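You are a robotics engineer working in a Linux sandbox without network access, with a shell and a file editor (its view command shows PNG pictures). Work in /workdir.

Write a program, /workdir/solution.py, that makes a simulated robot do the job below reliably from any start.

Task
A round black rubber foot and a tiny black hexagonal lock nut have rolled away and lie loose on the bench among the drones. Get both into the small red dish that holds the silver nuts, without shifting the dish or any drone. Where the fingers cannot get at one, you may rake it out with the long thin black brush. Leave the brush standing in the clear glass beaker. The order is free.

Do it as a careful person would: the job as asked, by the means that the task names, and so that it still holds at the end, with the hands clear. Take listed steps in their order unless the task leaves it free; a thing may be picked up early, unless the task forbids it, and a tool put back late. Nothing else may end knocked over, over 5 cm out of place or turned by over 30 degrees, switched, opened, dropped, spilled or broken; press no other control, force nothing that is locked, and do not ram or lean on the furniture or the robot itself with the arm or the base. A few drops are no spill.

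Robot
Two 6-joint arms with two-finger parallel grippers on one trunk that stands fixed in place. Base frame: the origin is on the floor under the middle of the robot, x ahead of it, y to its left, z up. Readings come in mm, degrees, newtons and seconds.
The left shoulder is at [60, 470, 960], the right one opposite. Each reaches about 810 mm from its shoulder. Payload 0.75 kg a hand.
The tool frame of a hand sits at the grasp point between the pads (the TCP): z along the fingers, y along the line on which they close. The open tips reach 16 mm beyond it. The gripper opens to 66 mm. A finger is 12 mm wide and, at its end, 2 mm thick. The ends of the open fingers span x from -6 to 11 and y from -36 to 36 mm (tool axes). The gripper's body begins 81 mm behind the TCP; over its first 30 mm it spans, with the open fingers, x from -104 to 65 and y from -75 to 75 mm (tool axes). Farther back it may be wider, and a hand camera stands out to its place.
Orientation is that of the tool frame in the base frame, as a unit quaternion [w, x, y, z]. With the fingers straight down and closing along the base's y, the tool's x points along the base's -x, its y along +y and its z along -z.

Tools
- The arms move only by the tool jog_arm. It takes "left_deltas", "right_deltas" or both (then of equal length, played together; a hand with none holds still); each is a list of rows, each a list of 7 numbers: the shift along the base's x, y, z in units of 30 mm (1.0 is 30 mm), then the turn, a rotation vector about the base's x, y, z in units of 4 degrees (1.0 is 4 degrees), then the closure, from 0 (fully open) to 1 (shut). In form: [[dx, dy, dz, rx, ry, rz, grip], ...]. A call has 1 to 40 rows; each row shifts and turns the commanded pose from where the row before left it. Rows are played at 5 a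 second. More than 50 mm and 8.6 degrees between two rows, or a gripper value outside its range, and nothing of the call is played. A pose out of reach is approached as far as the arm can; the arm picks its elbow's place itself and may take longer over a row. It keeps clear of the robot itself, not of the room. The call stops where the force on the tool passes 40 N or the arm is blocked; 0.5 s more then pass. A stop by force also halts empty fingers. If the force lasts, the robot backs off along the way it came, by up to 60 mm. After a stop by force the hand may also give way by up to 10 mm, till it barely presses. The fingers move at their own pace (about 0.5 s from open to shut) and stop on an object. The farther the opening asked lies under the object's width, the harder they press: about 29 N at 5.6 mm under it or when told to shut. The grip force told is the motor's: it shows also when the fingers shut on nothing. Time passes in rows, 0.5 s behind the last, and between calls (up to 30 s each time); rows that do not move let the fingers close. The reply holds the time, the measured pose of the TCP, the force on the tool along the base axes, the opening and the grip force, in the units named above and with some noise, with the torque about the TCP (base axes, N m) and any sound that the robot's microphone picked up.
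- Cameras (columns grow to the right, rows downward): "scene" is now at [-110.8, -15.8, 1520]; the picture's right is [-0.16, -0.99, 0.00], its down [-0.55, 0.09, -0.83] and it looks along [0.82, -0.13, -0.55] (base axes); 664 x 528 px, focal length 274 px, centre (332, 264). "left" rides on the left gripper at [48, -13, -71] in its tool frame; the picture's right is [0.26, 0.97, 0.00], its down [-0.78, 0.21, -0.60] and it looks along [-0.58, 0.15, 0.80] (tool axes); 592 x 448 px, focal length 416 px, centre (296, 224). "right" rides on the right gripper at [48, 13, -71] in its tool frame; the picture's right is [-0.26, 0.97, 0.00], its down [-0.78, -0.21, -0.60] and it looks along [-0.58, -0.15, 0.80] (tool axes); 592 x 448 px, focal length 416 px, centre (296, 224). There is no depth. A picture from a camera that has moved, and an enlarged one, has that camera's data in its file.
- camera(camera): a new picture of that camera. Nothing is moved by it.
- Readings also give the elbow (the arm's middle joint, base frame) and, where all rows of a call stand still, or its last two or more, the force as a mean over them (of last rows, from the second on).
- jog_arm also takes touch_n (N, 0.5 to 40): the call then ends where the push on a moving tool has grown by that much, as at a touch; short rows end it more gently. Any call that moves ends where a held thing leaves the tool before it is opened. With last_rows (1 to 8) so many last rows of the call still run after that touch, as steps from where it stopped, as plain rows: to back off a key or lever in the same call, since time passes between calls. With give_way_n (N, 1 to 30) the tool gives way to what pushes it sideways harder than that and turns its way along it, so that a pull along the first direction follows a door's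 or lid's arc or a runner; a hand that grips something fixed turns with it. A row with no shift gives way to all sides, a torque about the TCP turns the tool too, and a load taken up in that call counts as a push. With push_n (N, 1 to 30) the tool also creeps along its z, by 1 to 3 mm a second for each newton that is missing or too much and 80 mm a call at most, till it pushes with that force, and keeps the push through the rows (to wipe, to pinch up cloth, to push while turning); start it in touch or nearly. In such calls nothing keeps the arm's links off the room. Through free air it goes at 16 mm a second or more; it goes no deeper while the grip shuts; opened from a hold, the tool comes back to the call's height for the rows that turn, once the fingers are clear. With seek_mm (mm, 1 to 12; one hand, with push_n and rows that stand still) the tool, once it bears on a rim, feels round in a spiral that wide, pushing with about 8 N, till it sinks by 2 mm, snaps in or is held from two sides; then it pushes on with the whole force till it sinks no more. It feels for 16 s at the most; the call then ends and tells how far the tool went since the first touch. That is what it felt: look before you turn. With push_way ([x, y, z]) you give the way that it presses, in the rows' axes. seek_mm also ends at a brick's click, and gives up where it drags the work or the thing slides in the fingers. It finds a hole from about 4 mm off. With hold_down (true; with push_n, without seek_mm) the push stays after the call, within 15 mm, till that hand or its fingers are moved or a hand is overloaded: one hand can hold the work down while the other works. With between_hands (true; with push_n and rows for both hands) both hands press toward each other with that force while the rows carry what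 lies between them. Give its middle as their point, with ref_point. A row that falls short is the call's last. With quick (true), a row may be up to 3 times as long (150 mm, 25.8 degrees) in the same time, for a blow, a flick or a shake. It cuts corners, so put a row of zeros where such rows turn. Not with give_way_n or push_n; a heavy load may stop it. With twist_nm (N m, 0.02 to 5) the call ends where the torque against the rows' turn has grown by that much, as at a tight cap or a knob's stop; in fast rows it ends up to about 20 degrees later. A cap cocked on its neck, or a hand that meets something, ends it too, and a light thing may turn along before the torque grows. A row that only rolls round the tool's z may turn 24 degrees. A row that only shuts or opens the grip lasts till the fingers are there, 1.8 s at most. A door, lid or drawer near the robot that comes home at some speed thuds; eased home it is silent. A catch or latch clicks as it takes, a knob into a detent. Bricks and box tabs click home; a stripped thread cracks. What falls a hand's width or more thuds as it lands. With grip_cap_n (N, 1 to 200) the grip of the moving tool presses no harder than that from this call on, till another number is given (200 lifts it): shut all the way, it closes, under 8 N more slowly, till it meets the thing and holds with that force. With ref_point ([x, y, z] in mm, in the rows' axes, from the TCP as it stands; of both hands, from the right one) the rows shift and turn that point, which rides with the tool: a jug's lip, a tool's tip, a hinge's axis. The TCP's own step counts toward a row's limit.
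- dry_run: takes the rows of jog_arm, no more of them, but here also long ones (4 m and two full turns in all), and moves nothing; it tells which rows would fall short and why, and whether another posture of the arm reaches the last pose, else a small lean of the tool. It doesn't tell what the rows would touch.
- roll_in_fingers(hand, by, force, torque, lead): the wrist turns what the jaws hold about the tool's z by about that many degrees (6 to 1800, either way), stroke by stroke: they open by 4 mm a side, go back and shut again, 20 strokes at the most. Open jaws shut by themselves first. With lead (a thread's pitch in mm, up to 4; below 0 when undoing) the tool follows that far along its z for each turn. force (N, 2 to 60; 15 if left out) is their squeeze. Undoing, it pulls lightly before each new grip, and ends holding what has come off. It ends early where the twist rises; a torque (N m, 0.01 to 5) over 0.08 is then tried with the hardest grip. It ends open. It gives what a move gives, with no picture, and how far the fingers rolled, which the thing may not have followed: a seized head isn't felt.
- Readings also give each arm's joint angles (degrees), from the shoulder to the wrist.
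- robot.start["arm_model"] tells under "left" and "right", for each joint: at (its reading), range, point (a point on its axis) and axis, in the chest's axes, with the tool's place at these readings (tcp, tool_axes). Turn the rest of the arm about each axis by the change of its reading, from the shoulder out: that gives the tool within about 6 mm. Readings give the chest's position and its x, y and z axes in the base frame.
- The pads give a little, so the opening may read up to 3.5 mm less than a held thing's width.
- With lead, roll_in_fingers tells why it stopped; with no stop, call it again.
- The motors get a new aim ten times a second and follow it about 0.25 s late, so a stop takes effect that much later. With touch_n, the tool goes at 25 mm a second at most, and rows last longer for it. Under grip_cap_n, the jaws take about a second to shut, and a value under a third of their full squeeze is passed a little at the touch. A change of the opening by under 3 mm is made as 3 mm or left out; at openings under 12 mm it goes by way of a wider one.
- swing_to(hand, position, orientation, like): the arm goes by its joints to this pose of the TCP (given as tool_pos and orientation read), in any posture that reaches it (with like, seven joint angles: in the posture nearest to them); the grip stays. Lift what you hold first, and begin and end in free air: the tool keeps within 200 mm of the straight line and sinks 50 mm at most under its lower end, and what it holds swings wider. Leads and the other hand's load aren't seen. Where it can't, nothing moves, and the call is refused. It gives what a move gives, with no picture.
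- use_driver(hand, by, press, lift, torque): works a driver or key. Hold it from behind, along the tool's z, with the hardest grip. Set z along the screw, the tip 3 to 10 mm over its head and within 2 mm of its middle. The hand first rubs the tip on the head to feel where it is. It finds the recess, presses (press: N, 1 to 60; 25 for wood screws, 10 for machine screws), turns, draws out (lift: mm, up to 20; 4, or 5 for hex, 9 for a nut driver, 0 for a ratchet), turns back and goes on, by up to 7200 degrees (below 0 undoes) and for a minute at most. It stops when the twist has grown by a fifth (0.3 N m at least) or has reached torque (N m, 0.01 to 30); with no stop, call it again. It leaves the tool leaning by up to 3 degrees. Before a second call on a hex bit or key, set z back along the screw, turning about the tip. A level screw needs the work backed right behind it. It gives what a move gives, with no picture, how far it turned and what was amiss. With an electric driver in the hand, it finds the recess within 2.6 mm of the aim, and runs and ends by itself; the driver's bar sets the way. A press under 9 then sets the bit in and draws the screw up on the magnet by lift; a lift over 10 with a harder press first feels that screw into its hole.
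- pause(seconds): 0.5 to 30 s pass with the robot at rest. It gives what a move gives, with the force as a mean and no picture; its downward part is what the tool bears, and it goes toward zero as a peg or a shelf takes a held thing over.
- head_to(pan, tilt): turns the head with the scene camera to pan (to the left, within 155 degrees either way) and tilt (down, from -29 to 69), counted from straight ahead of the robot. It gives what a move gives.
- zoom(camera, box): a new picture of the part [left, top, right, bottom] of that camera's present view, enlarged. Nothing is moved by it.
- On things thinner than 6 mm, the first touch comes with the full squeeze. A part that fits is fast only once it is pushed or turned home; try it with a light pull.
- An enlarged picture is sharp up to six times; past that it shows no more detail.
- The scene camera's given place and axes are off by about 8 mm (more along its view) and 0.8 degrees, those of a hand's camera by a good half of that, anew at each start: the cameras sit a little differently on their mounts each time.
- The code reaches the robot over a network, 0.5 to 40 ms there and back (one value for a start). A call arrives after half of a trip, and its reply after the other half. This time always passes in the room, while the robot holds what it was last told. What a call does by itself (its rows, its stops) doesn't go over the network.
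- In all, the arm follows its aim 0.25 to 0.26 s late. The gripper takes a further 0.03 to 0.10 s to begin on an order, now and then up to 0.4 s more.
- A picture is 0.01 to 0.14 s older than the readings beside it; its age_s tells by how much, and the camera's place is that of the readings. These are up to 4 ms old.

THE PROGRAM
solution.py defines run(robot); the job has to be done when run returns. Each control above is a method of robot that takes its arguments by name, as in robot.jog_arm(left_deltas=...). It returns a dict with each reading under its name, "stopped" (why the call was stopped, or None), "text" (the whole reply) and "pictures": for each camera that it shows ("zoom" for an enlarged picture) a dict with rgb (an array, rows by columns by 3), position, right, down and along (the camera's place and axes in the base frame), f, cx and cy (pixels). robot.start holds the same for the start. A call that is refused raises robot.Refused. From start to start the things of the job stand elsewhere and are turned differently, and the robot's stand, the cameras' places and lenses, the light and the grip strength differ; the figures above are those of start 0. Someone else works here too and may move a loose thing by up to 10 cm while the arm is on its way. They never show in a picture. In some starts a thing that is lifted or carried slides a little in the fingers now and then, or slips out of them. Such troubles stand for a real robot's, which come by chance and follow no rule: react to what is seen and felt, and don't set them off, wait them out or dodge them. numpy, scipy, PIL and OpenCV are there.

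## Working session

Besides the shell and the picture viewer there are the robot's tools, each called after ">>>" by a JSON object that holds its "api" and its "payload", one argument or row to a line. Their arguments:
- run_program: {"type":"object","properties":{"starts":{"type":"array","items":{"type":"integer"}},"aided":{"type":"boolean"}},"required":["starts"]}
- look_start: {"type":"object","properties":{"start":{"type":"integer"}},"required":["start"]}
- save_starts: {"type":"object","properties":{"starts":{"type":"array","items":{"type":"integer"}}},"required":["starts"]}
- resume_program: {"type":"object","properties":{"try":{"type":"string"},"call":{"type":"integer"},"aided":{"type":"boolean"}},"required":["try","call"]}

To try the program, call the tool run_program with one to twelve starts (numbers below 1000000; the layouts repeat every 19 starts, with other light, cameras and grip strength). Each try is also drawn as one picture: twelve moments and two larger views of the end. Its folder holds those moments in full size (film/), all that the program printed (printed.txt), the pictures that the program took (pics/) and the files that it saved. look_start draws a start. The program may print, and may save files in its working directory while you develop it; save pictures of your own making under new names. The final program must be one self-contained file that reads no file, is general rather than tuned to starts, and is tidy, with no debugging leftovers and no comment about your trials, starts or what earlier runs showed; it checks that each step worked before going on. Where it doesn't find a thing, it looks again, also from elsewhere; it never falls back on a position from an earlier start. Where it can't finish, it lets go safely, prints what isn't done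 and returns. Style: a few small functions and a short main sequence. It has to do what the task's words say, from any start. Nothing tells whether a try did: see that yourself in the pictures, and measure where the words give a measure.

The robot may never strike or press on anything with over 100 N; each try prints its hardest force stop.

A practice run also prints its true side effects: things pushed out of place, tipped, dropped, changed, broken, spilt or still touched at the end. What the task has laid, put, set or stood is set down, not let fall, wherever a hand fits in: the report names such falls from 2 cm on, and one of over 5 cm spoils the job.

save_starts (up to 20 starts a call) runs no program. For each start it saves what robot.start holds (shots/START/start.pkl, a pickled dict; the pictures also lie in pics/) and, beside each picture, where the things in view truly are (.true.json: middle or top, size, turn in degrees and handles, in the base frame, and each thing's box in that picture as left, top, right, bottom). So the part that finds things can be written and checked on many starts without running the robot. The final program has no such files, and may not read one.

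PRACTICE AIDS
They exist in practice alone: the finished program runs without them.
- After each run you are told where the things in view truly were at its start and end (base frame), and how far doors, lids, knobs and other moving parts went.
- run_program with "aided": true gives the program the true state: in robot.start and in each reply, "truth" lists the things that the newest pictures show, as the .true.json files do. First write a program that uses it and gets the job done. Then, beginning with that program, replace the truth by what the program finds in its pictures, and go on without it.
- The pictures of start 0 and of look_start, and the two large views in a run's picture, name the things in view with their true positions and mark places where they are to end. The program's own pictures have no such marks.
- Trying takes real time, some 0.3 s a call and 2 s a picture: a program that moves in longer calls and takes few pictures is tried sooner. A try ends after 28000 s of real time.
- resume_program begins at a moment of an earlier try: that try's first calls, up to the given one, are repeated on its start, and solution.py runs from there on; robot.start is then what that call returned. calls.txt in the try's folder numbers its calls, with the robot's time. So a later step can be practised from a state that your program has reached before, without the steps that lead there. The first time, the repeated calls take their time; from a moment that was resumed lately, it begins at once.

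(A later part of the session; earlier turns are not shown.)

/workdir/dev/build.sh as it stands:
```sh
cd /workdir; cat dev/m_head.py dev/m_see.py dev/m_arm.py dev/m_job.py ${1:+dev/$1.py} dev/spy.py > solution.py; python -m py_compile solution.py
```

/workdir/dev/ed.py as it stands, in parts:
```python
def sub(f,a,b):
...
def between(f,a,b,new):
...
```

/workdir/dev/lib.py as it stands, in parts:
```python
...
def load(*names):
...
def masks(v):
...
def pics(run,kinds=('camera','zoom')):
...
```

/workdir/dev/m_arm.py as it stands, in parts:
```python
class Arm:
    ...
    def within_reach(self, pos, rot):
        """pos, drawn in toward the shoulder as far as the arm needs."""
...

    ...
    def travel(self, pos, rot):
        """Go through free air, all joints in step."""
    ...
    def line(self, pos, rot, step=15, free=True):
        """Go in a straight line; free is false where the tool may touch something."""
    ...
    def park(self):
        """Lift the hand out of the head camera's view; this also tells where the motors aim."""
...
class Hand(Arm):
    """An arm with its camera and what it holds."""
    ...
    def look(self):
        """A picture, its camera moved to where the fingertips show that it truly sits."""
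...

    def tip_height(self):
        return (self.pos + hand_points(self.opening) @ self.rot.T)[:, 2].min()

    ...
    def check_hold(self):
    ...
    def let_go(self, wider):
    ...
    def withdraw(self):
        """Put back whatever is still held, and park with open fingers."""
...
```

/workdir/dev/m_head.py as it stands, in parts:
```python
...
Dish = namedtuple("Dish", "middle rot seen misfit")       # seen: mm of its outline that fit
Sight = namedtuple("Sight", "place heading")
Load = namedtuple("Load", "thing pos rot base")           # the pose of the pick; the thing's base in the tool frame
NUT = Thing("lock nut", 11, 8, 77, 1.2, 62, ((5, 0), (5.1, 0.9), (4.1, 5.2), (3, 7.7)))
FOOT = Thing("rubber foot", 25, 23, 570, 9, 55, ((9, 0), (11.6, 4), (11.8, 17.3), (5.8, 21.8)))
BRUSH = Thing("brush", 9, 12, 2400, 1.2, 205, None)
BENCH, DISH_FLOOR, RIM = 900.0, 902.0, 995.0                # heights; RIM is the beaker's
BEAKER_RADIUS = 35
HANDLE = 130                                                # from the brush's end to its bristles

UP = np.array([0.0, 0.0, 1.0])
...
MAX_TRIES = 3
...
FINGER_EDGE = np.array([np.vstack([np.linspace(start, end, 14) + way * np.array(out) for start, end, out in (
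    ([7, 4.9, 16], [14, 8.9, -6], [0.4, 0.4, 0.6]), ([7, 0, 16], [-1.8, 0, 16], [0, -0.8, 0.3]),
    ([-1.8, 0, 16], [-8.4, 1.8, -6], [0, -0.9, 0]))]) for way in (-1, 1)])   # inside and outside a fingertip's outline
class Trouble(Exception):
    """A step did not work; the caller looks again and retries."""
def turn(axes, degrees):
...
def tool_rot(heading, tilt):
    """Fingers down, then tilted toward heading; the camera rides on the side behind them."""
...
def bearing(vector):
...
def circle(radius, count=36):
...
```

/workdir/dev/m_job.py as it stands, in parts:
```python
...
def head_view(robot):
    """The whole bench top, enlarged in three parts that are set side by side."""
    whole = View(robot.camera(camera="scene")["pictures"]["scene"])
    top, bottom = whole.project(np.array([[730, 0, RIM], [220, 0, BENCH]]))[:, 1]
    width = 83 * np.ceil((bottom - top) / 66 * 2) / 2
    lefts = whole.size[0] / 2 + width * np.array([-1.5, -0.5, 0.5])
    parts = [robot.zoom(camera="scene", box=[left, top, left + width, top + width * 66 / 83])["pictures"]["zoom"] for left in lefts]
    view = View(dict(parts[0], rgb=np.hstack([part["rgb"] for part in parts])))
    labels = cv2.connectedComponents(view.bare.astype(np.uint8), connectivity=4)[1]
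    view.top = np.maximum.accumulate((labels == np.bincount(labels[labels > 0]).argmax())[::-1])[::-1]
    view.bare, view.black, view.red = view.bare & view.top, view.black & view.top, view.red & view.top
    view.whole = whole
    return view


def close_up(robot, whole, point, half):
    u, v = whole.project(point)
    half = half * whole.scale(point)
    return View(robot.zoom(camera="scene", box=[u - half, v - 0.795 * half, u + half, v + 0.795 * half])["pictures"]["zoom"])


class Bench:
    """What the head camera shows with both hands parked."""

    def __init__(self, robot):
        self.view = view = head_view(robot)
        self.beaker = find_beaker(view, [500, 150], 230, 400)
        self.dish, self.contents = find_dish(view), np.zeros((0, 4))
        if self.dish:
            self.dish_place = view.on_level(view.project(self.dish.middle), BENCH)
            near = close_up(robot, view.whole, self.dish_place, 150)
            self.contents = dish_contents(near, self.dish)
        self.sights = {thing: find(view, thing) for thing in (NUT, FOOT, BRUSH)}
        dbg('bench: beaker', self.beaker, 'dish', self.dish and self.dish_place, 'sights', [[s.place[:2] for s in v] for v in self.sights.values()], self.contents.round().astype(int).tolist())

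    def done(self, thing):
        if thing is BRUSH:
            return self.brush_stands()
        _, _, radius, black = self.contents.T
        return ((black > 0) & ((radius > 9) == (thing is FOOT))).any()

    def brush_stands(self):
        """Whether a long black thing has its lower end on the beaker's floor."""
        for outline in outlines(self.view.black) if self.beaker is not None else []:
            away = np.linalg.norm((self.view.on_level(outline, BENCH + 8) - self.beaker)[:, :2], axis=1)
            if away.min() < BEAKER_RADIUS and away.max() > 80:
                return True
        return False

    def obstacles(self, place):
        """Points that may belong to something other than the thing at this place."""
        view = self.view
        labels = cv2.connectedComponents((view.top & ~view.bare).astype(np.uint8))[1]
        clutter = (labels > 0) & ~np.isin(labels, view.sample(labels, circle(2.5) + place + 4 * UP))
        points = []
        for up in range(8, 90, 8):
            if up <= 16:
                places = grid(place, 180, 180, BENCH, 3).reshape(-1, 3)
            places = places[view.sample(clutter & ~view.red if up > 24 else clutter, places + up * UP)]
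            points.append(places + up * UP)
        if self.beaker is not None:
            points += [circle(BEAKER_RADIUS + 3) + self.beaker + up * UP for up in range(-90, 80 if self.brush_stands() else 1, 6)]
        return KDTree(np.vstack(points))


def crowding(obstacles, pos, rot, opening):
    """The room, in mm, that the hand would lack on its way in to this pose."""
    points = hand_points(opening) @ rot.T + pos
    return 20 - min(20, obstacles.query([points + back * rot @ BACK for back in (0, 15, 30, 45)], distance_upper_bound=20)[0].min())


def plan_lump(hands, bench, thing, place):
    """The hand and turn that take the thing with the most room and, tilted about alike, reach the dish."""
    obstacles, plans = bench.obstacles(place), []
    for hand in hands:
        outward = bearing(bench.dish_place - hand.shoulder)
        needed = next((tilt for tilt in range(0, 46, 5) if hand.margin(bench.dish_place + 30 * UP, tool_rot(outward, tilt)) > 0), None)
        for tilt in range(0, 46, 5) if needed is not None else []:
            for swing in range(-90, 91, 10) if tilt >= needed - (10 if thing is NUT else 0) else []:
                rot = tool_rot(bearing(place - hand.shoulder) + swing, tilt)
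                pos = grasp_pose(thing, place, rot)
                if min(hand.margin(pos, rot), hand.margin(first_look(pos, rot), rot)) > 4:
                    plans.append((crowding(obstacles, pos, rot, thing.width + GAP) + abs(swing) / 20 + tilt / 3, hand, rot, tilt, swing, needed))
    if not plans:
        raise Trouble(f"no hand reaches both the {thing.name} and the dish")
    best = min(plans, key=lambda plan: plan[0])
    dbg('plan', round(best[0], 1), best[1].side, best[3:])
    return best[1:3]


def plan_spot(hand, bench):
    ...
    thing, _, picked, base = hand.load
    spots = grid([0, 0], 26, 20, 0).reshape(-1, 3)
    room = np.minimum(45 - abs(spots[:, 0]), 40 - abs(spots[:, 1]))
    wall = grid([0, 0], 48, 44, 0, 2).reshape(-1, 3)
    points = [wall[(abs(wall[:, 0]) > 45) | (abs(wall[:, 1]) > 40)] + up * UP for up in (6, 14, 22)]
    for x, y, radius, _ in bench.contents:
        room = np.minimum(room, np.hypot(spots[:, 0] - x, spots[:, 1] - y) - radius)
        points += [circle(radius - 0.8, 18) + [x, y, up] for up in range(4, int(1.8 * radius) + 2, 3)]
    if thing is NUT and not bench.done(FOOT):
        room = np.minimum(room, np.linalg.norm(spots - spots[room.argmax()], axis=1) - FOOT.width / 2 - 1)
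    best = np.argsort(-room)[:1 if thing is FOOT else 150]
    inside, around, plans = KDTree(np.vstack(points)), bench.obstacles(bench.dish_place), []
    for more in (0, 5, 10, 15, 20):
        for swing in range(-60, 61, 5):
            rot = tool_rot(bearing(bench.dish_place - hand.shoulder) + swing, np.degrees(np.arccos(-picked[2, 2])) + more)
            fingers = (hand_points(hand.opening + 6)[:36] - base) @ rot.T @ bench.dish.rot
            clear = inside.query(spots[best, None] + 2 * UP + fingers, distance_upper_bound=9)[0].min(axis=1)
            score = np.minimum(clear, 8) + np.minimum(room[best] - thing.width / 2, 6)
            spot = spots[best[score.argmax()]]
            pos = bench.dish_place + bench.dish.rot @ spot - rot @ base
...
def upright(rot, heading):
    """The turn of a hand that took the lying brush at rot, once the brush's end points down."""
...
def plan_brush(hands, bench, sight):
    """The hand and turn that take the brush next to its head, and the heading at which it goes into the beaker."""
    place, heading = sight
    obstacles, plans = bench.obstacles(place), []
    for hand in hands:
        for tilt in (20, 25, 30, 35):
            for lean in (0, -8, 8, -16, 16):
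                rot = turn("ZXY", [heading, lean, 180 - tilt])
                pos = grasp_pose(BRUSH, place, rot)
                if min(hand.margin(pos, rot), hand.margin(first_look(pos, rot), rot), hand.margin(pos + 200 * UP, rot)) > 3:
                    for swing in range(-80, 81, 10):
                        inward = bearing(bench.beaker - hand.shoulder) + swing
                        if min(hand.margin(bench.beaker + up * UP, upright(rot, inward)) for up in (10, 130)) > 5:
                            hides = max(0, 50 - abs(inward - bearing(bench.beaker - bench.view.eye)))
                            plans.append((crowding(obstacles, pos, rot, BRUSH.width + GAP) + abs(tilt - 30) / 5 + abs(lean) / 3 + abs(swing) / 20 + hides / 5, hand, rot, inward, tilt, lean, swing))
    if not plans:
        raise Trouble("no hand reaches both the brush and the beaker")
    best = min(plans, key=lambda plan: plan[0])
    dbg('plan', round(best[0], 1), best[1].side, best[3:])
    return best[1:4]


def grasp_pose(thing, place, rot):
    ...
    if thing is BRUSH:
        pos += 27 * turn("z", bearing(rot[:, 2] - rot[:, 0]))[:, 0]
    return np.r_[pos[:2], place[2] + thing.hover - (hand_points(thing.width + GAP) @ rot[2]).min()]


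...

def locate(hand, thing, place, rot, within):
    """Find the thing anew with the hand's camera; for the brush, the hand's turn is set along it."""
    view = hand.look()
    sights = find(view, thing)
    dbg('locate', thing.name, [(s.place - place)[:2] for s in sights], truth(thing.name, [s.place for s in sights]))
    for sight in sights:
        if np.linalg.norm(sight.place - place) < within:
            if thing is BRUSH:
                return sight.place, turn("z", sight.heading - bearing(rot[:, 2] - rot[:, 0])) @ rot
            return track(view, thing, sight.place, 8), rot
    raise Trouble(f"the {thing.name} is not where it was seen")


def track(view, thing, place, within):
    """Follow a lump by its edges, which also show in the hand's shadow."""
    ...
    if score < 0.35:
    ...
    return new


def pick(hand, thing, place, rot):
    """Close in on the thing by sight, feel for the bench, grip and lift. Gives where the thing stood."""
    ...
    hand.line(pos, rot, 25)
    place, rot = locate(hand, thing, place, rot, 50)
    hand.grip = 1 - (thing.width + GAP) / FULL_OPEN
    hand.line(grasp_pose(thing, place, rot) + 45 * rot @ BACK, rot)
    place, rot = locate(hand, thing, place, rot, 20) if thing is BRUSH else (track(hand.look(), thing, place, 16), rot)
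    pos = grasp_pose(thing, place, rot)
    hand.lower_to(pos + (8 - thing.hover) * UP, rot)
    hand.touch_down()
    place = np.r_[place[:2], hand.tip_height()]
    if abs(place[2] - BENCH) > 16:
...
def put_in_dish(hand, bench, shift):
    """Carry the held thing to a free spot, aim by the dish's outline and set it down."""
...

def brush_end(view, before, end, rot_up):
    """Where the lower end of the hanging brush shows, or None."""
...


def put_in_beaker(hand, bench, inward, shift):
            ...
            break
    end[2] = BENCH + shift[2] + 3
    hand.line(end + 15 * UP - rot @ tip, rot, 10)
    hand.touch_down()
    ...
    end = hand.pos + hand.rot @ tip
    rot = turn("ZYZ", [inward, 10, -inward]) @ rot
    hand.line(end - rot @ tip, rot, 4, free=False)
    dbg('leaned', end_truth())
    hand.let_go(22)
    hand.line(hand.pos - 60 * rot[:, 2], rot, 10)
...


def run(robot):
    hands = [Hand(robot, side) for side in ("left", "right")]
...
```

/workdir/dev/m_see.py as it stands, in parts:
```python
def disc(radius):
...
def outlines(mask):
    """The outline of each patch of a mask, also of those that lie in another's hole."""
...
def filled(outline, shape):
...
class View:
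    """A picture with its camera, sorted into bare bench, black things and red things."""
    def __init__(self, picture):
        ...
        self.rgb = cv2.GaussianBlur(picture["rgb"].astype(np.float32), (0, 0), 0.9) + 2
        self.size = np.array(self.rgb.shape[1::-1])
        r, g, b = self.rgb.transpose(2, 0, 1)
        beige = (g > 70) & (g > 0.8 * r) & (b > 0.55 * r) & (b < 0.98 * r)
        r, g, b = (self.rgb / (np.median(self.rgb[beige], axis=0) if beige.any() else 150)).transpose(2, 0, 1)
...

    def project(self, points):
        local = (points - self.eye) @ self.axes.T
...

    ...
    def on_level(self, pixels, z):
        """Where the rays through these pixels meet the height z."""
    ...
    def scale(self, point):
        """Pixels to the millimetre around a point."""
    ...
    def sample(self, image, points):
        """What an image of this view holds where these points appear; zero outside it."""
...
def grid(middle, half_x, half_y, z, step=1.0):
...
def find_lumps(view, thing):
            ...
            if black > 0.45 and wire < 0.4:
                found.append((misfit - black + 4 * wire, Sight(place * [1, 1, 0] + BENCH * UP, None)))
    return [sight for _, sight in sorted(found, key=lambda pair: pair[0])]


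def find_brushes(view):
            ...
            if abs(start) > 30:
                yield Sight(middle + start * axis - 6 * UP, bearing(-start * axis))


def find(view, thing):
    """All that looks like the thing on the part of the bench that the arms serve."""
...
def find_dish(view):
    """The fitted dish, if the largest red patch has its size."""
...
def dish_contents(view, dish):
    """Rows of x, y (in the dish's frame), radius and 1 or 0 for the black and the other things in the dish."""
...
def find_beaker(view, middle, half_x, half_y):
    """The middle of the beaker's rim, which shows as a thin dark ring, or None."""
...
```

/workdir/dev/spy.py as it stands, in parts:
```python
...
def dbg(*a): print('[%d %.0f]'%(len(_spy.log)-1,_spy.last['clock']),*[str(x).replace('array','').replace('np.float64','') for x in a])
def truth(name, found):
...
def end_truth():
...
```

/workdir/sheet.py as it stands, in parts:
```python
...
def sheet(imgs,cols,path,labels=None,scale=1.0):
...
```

```bash
cd /workdir/dev; python - <<'E'
from ed import *
sub('m_head.py','"place heading"','"place heading view"')
sub('m_head.py','HANDLE = 130  ','NECK = 21                                                   # from the bristles to the grip\nHANDLE = 130  ')
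sub('m_see.py','BENCH * UP, None)','BENCH * UP, None, view)')
sub('m_see.py','bearing(-start * axis))','bearing(-start * axis), view)')
sub('m_see.py','''        self.size = np.array(self.rgb.shape[1::-1])
''','''        self.size = np.array(self.rgb.shape[1::-1])
        self.shown = np.ones(self.rgb.shape[:2], bool)
''')
sub('m_see.py','''    def project(self, points):''','''    def keep(self, shown):
        """Leave out all but this part of the picture."""
        self.shown, self.black, self.red = shown, self.black & shown, self.red & shown
        return self

    def project(self, points):''')
sub('m_arm.py','''    def tip_height(self):''','''    def look_down_at(self, place):
        """A picture from well above, without the fingers."""
        rot = tool_rot(bearing(place - self.shoulder), 0)
        self.travel(self.within_reach(place + rot @ [75, 0, -260], rot), rot)
        view = self.look()
        tips = self.pos + (FINGER_EDGE[1, [0, 14, 27]] + [0, self.opening / 2, 0]) * [[[1, -1, 1]], [[1, 1, 1]]] @ self.rot.T
        left, right = view.project(tips)
        width, height = view.size
        return view.keep(filled(np.vstack([[0, 0], [0, left[0, 1] + 30], left, [left[2, 0], height], [right[2, 0] + 60, height], right[::-1], [width, right[0, 1] - 10], [width, 0]]), view.shown.shape))

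    def tip_height(self):''')
f='m_job.py'
between(f,'    view.top = np.max','def close_up','''    return whole, view.keep(np.maximum.accumulate((labels == np.bincount(labels[labels > 0]).argmax())[::-1])[::-1])


''')
between(f,'class Bench:','def crowding(','''class Bench:
    """What the cameras show of the bench; the head's is asked first, with both hands parked."""

    def __init__(self, robot):
        self.whole, self.view = head_view(robot)
        self.beaker, self.dish, self.contents = None, None, None
        self.sights, self.placed = {thing: [] for thing in THINGS}, set()
        self.add(self.view, lambda: close_up(robot, self.whole, self.dish_place, 150))

    def add(self, view, nearer=None):
        """Take from this view what is not yet known."""
        if self.beaker is None:
            self.beaker = find_beaker(view, [500, 150], 230, 400)
        if self.beaker is not None and brush_stands(view, self.beaker):
            self.placed.add(BRUSH)
        if dish := find_dish(view):
            if self.dish is None:
                self.dish, self.dish_place = dish, view.on_level(view.project(dish.middle), BENCH)
            contents = dish_contents(nearer() if nearer else view, dish)
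            self.contents = contents if self.contents is None else self.contents
            self.placed |= {FOOT if radius > 9 else NUT for _, _, radius, black in contents if black}
            dbg('contents', contents.round().astype(int).tolist())
        for thing in THINGS:
            self.sights[thing] += find(view, thing)
        dbg('bench: beaker', self.beaker, 'dish', self.dish and self.dish_place, 'sights', [[s.place[:2] for s in v] for v in self.sights.values()], 'placed', [t.name for t in self.placed])

    def shows(self, thing):
        return thing in self.placed or self.sights[thing] and (self.beaker if thing is BRUSH else self.dish) is not None

    def search(self, hands, thing):
        """Look from above with the hands' cameras till the thing and its goal are known."""
        for hand in hands:
            side = np.sign(hand.shoulder[1])
            places = [np.array([x, side * y, BENCH]) for x, y in ((420, 60), (420, 290), (570, 300), (570, 100))]
            for place in ([self.dish_place] if self.dish else []) + places:
                self.add(hand.look_down_at(place))
                if self.shows(thing):
                    break
            hand.park()
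            if self.shows(thing):
                return
        raise Trouble(f"the {thing.name} or its goal is nowhere in sight")

    def obstacles(self, view, place):
        """Points that may belong to something other than the thing at this place."""
        labels = cv2.connectedComponents((view.shown & ~view.bare).astype(np.uint8))[1]
        clutter = (labels > 0) & ~np.isin(labels, view.sample(labels, circle(2.5) + place + 4 * UP))
        points = []
        for up in range(8, 90, 8):
            if up <= 16:
                places = grid(place, 180, 180, BENCH, 3).reshape(-1, 3)
            places = places[view.sample(clutter & ~view.red if up > 24 else clutter, places + up * UP)]
            points.append(places + up * UP)
        if self.beaker is not None:
            points += [circle(BEAKER_RADIUS + 3) + self.beaker + up * UP for up in range(-90, 80 if BRUSH in self.placed else 1, 6)]
        return KDTree(np.vstack(points))


''')
open('m_see.py','a').write('''

def brush_stands(view, beaker):
    """Whether a long black thing rises from the beaker's floor through its mouth."""
    mouth = filled(view.project(beaker + circle(BEAKER_RADIUS + 3)), view.black.shape)
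    for outline in outlines(view.black):
        away = np.linalg.norm((view.on_level(outline, BENCH + 8) - beaker)[:, :2], axis=1)
        if away.min() < BEAKER_RADIUS and away.max() > 80 and mouth[outline[:, 1], outline[:, 0]].any():
            return True
    return False
''')
sub('m_head.py','BENCH, DISH_FLOOR, RIM = 900.0, 902.0, 995.0 ','THINGS = NUT, FOOT, BRUSH\nBENCH, RIM = 900.0, 995.0                     ')
sub(f,'''def plan_lump(hands, bench, thing, place):''','''def plan_lump(hands, bench, thing, sight):''')
sub(f,'''reach the dish."""
    obstacles, plans = bench.obstacles(place), []''','''reach the dish."""
    place, obstacles, plans = sight.place, bench.obstacles(sight.view, sight.place), []''')
sub(f,'not bench.done(FOOT)','FOOT not in bench.placed')
sub(f,'bench.obstacles(bench.dish_place)','bench.obstacles(bench.view, bench.dish_place)')
sub(f,'''    place, heading = sight
    obstacles, plans = bench.obstacles(place), []''','''    place, heading, view = sight
    obstacles, plans = bench.obstacles(view, place), []''')
sub(f,'pos += 27 *','pos += NECK *')
between(f,'def locate(','def track(','''def locate(hand, thing, place, rot, within):
    """Find the thing anew with the hand's camera; for the brush, the hand's turn is set along it."""
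    view = hand.look()
    sights = find(view, thing)
    dbg('locate', thing.name, [(s.place - place)[:2] for s in sights], truth(thing.name, [s.place for s in sights]))
    for sight in sights:
        if np.linalg.norm(sight.place - place) < within:
            if thing is BRUSH:
                return sight.place, turn("z", sight.heading - bearing(rot[:, 2] - rot[:, 0])) @ rot, view
            return track(view, thing, sight.place, 8), rot, view
    raise Trouble(f"the {thing.name} is not where it was seen")


''')
sub(f,'place, rot = locate(hand, thing, place, rot, 50)','place, rot, view = locate(hand, thing, place, rot, 50)')
sub(f,'''    place, rot = locate(hand, thing, place, rot, 20) if thing is BRUSH else (track(hand.look(), thing, place, 16), rot)
''','''    if thing is BRUSH:
        place, rot, view = locate(hand, thing, place, rot, 25)
    else:
        place = track(view := hand.look(), thing, place, 16)
''')
sub(f,'place = np.r_[place[:2], hand.tip_height()]','place = view.on_level(view.project(place), hand.tip_height())')
between(f,'def brush_end(','    end[2] = BENCH + shift','''def brush_end(view, before, expected):
    """The point nearest to the expected one on the ray through the hanging brush's lower end, or None."""
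    pixels = np.dstack(np.meshgrid(*map(np.arange, view.size)))
    new = view.black & ~before.sample(before.black, view.on_level(pixels, RIM))
    new = cv2.morphologyEx(new.astype(np.uint8), cv2.MORPH_OPEN, disc(2 * view.scale(expected))) > 0
    rays = view.rays(pixels[new])
    points = view.eye + rays * (rays @ (expected - view.eye))[:, None]
    points = points[np.linalg.norm(points - expected, axis=1) < 50]
    return points[np.argsort(points[:, 2])[:40]].mean(axis=0) if len(points) > 100 else None


def put_in_beaker(hand, bench, inward, shift):
    """Turn the brush upright, aim its end with the head camera, lower it to the floor and lean it over."""
    robot, picked = hand.robot, hand.load.rot
    tip = hand.load.base + (HANDLE * turn("z", bearing(picked[:, 2] - picked[:, 0]))[:, 0] + 6 * UP) @ picked * [1, 0, 1]
    rot = upright(picked, inward)
    beaker = bench.beaker
    hand.travel(beaker + shift + 35 * UP - rot @ tip, rot)
    for attempt in range(4):
        hand.line(beaker + shift + 25 * UP - rot @ tip, rot)
        hand.check_hold()
        end = hand.pos + hand.rot @ tip
        view = close_up(robot, bench.whole, beaker, 190)
        beaker, seen = find_beaker(view, beaker, 120, 120), brush_end(view, bench.view, end - shift)
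        dbg('beaker', beaker, 'end', seen, 'expected', end - shift, hand.opening, end_truth())
        if beaker is None or seen is None:
            raise Trouble("the brush cannot be aimed at the beaker")
        shift = end - seen
        if np.linalg.norm((beaker - seen)[:2]) < 8:
            break
    end = beaker + shift
''')
sub(f,'''    hand.line(end + 15 * UP - rot @ tip, rot, 10)''','''    hand.line(end + 14 * UP - rot @ tip, rot, 10)''')
sub(f,'[inward, 10, -inward]','[inward, 12, -inward]')
sub(f,'hand.let_go(22)','hand.let_go(16)')
between(f,'def run(robot):',None,'''def put_away(hand_list, bench, thing):
    pass


def run(robot):
    hands = [Hand(robot, side) for side in ("left", "right")]
    for hand in hands:
        hand.park()
    robot.head_to(pan=0, tilt=47)
    tries, done = dict.fromkeys(THINGS, 0), set()
    while True:
        bench = Bench(robot)
        done = bench.placed = bench.placed | {thing for thing in done if not bench.sights[thing]}
        thing = next((thing for thing in THINGS if thing not in done and tries[thing] < MAX_TRIES), None)
        if thing is None:
            break
        tries[thing] += 1
        hand = None
        try:
            if not bench.shows(thing):
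                bench.search(hands, thing)
            if thing in done:
                continue
            sight = bench.sights[thing][0]
            if thing is BRUSH:
                hand, rot, inward = plan_brush(hands, bench, sight)
                put_in_beaker(hand, bench, inward, pick(hand, thing, sight.place, rot) - sight.place)
            else:
                hand, rot = plan_lump(hands, bench, thing, sight)
                put_in_dish(hand, bench, pick(hand, thing, sight.place, rot) - sight.place)
        except Trouble as trouble:
            print("Trouble:", trouble)
        if hand:
            hand.withdraw()
    undone = [thing.name for thing in THINGS if thing not in done]
    print("Not done: " + ", ".join(undone) if undone else "All done.")
''')
sub(f,'def put_away(hand_list, bench, thing):\n    pass\n\n\n','')
E
cd ..; sh dev/build.sh; python dev/replay.py 014 | grep -v mount | tail -12 | cut -c1-250; sed -n 40,52p runs/014_start0/calls.txt | cut -c1-100
```

```text
    ~~~~~~~~~~~~^^^^^^^^^^^^^^
  File "solution.py", line 528, in search
    self.add(hand.look_down_at(place))
             ~~~~~~~~~~~~~~~~~^^^^^^^
  File "solution.py", line 433, in look_down_at
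    view = self.look()
  File "solution.py", line 417, in look
    view = View(self.robot.camera(camera=self.side)["pictures"][self.side])
                ~~~~~~~~~~~~~~~~~~~~~~~~~~~~~~~~~~~~~~~~~~~~~~~^^^^^^^^^^^
KeyError: 'left'


40 47.8 s jog_arm
41 49.4 s jog_arm
42 51.3 s jog_arm
43 55.4 s jog_arm
44 56.2 s swing_to
45 56.3 s camera
46 56.3 s zoom
47 56.3 s zoom
48 56.4 s zoom
49 56.6 s zoom
50 56.7 s camera
51 56.8 s zoom
52 56.8 s zoom
```

>>> {"api": "resume_program", "payload": {
  "try": "014_start0",
  "call": 44,
  "aided": true
}}

```text
start 0: the program ran to its end; ended at 198 s after 127 calls; force stops 0; side effects: none; picture: runs/016_start0/film.png
truly, at the start (base frame, mm): rubber foot middle [480.0, -165.0, 911.0], turned -97.0 degrees; nut dish middle [513.0, -24.0, 911.0], turned 171.0 degrees; lock nut middle [410.0, -263.0, 904.0], turned -70.0 degrees; flux brush middle [397.0, 102.0, 906.0], turned -90.0 degrees; lab beaker middle [582.0, 111.0, 947.0], turned -136.0 degrees; propeller nut middle [441.0, -225.0, 938.0], turned -90.0 degrees; long-range drone motor middle [441.0, -225.0, 920.0], turned to 0.0 degrees (shut 0.0, open 360.0); spare nut middle [487.0, -34.0, 906.0], turned -154.0 degrees; spare nut middle [494.0, -9.0, 906.0], turned 177.0 degrees; spare nut middle [510.0, -41.0, 906.0], turned -140.0 degrees; spare nut middle [518.0, -6.0, 906.0], turned -166.0 degrees; spare nut middle [533.0, -43.0, 906.0], turned -174.0 degrees; spare nut middle [544.0, -12.0, 906.0], turned -170.0 degrees; screw-on propeller middle [373.0, -475.0, 1000.0], turned -90.0 degrees; cargo drone motor middle [379.0, -486.0, 987.0], turned to -0.0 degrees (shut 0.0, open 360.0); long-range drone middle [535.0, -355.0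, 945.0], turned -94.0 degrees
truly, at the end (base frame, mm): rubber foot middle [524.0, -26.0, 913.0], turned -40.0 degrees; nut dish middle [513.0, -23.0, 911.0], turned 171.0 degrees; lock nut middle [479.0, -29.0, 906.0], turned 149.0 degrees; flux brush middle [581.0, 85.0, 972.0], turned 102.0 degrees; lab beaker middle [582.0, 111.0, 947.0], turned -136.0 degrees; cargo drone tracking ball middle [412.0, -559.0, 1109.0], turned 178.0 degrees; cargo drone tracking ball middle [411.0, -543.0, 1076.0], turned 178.0 degrees; screw-on propeller middle [373.0, -475.0, 1000.0], turned -90.0 degrees; cargo drone motor middle [379.0, -486.0, 987.0], turned to -0.0 degrees (shut 0.0, open 360.0); propeller nut middle [412.0, -468.0, 938.0], turned -90.0 degrees; long-range drone motor middle [412.0, -468.0, 920.0], turned to 0.0 degrees (shut 0.0, open 360.0); cargo drone middle [489.0, -628.0, 1000.0], turned 178.0 degrees; propeller nut middle [441.0, -225.0, 938.0], turned -90.0 degrees; screw-on propeller middle [585.0, -482.0, 1000.0], turned -90.0 degrees; cargo drone motor middle [591.0, -493.0, 987.0], turned to -0.0 degrees (shut 0.0, open 360.0); long-range drone motor middle [441.0, -225.0, 920.0], turned to 0.0 degrees (shut 0.0, open 360.0)
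truly, parts that move: long-range drone motor turns from 0 (shut) to 360 (open) degrees: 0 at the start, 0 to 0 on the way, 0 at the end; cargo drone motor turns from 0 (shut) to 360 (open) degrees: -0 at the start, -0 to -0 on the way, -0 at the end; cargo drone motor turns from 0 (shut) to 360 (open) degrees: -0 at the start, -0 to -0 on the way, -0 at the end; long-range drone motor turns from 0 (shut) to 360 (open) degrees: 0 at the start, 0 to 0 on the way, 0 at the end; cargo drone motor turns from 0 (shut) to 360 (open) degrees: -0 at the start, -0 to -0 on the way, -0 at the end; long-range drone motor turns from 0 (shut) to 360 (open) degrees: 0 at the start, 0 to 0 on the way, 0 at the end; long-range drone motor turns from 0 (shut) to 360 (open) degrees: 0 at the start, 0 to 0 on the way, 0 at the end; scout drone motor turns from 0 (shut) to 360 (open) degrees: -0 at the start, -0 to -0 on the way, -0 at the end
```

```bash
cd /workdir; ls -d runs/* | tail -1; grep -v mount $(ls -d runs/* | tail -1)/dev.txt
```

```text
runs/016_start0
[10 61] contents [[22, 13, 5, 0], [21, -12, 5, 0], [-1, 18, 5, 0], [-2, -18, 5, 0], [-24, 17, 5, 0], [-29, -16, 5, 0]]
[10 61] bench: beaker [587. 106. 995.] dish [519.3 -29.2 900. ] sights [[], [([ 490. , -170.4])], [([395.5, 146. ])]] placed []
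[12 65] contents [[-20, 14, 5, 0], [-24, -16, 5, 0], [0, 17, 6, 0], [-2, -20, 6, 0], [24, 13, 7, 0], [21, -13, 6, 0]]
[12 65] bench: beaker [587. 106. 995.] dish [519.3 -29.2 900. ] sights [[], [([ 490. , -170.4])], [([395.5, 146. ]), ([380.1, 146. ])]] placed []
[14 66] contents [[24, 13, 5, 1], [-21, 14, 7, 0], [-24, -17, 5, 0], [0, 17, 6, 0], [-2, -20, 6, 0], [20, 12, 5, 0], [27, 16, 5, 0], [23, -14, 5, 0]]
[14 66] bench: beaker [587. 106. 995.] dish [519.3 -29.2 900. ] sights [[], [([ 490. , -170.4])], [([395.5, 146. ]), ([380.1, 146. ]), ([379.8, 146. ])]] placed ['brush', 'lock nut']
[21 70] contents [[22, 13, 5, 0], [21, -12, 5, 0], [-1, 18, 5, 0], [-2, -18, 5, 0], [-24, 17, 5, 0], [-29, -16, 5, 0]]
[21 70] bench: beaker [587. 106. 995.] dish [519.4 -29.2 900. ] sights [[], [([ 490. , -170.4])], [([395.5, 146. ])]] placed []
[21 70] plan 6.7 right (20, 0, 20)
[24 75] locate rubber foot [([-16.9,  -0.1])] ('true', [480.0, -165.0, 911.0], 0, [([-6.9, -5.5])])
[24 75] track [0.5 0.  0. ] 94
[26 77] track [-16. -11.   0.] 4
Trouble: the rubber foot is no longer before the fingers
[34 83] contents [[22, 13, 5, 0], [21, -12, 5, 0], [1, 17, 5, 0], [-2, -18, 5, 0], [-24, 17, 5, 0], [-29, -16, 5, 0]]
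[34 83] bench: beaker [587. 106. 995.] dish [519.3 -29.1 900. ] sights [[], [([ 394.8, -188.1])], [([395.5, 146.1])]] placed []
[34 83] plan 7.7 right (20, -20, 20)
[37 88] locate rubber foot [([-17.8,  -0.8])] ('true', [385.0, -182.0, 911.0], 0, [([-8. , -6.9])])
[37 88] track [0.5 0.  0. ] 96
[39 90] track [4.  0.5 0. ] 94
[49 101] touch [-1.  -0.6 -0.9  0.1  2.   3.9] [2.7, 3.1, 17.7]
[51 102] track [3.  0.5 0. ] 93
[51 102] level 899.0 off [2.8 0.2 9. ]
[56 106] track [0. 0. 0.] 86
[56 106] level 899.0 off [ 0.3 -0.1  0.5]
[57 109] soft 23.4 [-0.8 -0.9 -2.5]
[58 110] gripped 21.2 899.0 [-1.5, -1.1, 2.8]
[59 112] lifted 21.2 base [ 5.4  0.  23.4]
[59 112] spot [-12.   0.   0.] cost,more,swing,clear,room [-3.   5.  30.   3.7 14.9]
[61 114] dish [ 0.8 -2.7 -0.2] twist [-1.3  1.8 -0.5] seen 229 47.2 ('true', [513.0, -24.0, 911.0], 0, [([-2.3, -7.4])])
[63 116] dish [-0.2 -0.9 -1.7] twist [-1.2  1.8 -0.4] seen 247 64.1 ('true', [513.0, -24.0, 911.0], 0, [([-1.4, -7. ])])
[68 122] above [-0.3  1.9  6.5] 21.2 ('err', ([1.7, 1.4]), 'z', 907.0, 'tilt', 8, 'dish', [513.0, -24.0])
[73 126] touch [ 0.3 -0.7 -0.4  1.5  3.4] [26.4, 19.1, 6.3]
[74 127] down [-0.4  2.1 -0. ] ('err', ([2.5, 2.5]), 'z', 900.0, 'tilt', 8, 'dish', [513.0, -23.0])
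[76 131] left ('err', ([0.7, 1.2]), 'z', 902.0, 'tilt', 0, 'dish', [513.0, -23.0])
[84 138] contents [[-16, 1, 12, 1], [22, 13, 5, 0], [21, -12, 5, 0], [-1, 18, 5, 0], [-4, -3, 5, 0], [-3, -16, 6, 0], [-23, 18, 5, 0], [-29, -18, 5, 0]]
[84 138] bench: beaker [587. 106. 995.] dish [519.8 -28.6 900. ] sights [[], [], [([395.4, 146. ])]] placed ['rubber foot']
[84 138] plan 1.0 left ((-54.620474555258525), 30, 0, -20)
[87 144] locate brush [([ -6.9, -12.8])] ('true', [397.0, 102.0, 906.0], 90, [([-8.6, 31.2])])
[89 146] locate brush [([2.6, 5. ])] ('true', [397.0, 102.0, 906.0], 90, [([-6. , 36.2])])
[95 152] touch [1.4 1.7 3.6] [0.0, 1.0, 9.0]
[96 153] level 905.3 off [-6.2 -0.6  1.1]
[100 158] level 905.3 off [ 0.7 -0.9 -0.3]
[101 160] soft 6.5 [-0.4  0.9 -1.5]
[102 161] gripped 6.5 905.3 [-4.5, 2.3, 3.7]
[103 165] lifted 6.5 base [21.7  0.   7. ]
[106 174] beaker [588. 106. 995.] end [ 592.2  102.6 1022.9] expected [ 586.9  106.6 1015.9] 6.5 ('brush-beaker', ([ -8., -16., 158.]), [1023.0, 1188.0], 'tilt', 87, 'beaker', [582.0, 111.0, 947.0], 0)
[115 184] touch [1.2 2.2 1.9 2.3 1.8 1.3 2.2 4.2] [3.0, -0.9, 6.0]
[116 185] floor ('brush-beaker', ([-15., -11.,  39.]), [903.0, 1068.0], 'tilt', 87, 'beaker', [582.0, 111.0, 947.0], 0)
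[117 187] leaned ('brush-beaker', ([ -4., -26.,  38.]), [903.0, 1066.0], 'tilt', 87, 'beaker', [582.0, 111.0, 947.0], 0)
[119 190] released ('brush-beaker', ([ -1., -26.,  25.]), [895.0, 1050.0], 'tilt', 60, 'beaker', [582.0, 111.0, 947.0], 0)
[127 197] contents [[-16, 1, 12, 1], [22, 13, 5, 0], [21, -12, 5, 0], [-1, 18, 5, 0], [-1, -12, 8, 0], [-23, 18, 5, 0], [-34, -18, 5, 0]]
[127 197] bench: beaker [587. 106. 995.] dish [519.8 -28.6 900. ] sights [[], [], []] placed ['rubber foot', 'brush']
All done.
```

```bash
cd /workdir; python - <<'E'
import sys;sys.path.insert(0,'/workdir/dev')
from lib import *
globals().update(load('m_head','m_see'))
P,L=pics('016')
sheet([P[i]['rgb'] for i in (12,14)]+[masks(View(P[14]))],3,'/tmp/a.png',[12,14,14],1.1)
E
```

```text
(no output)
```

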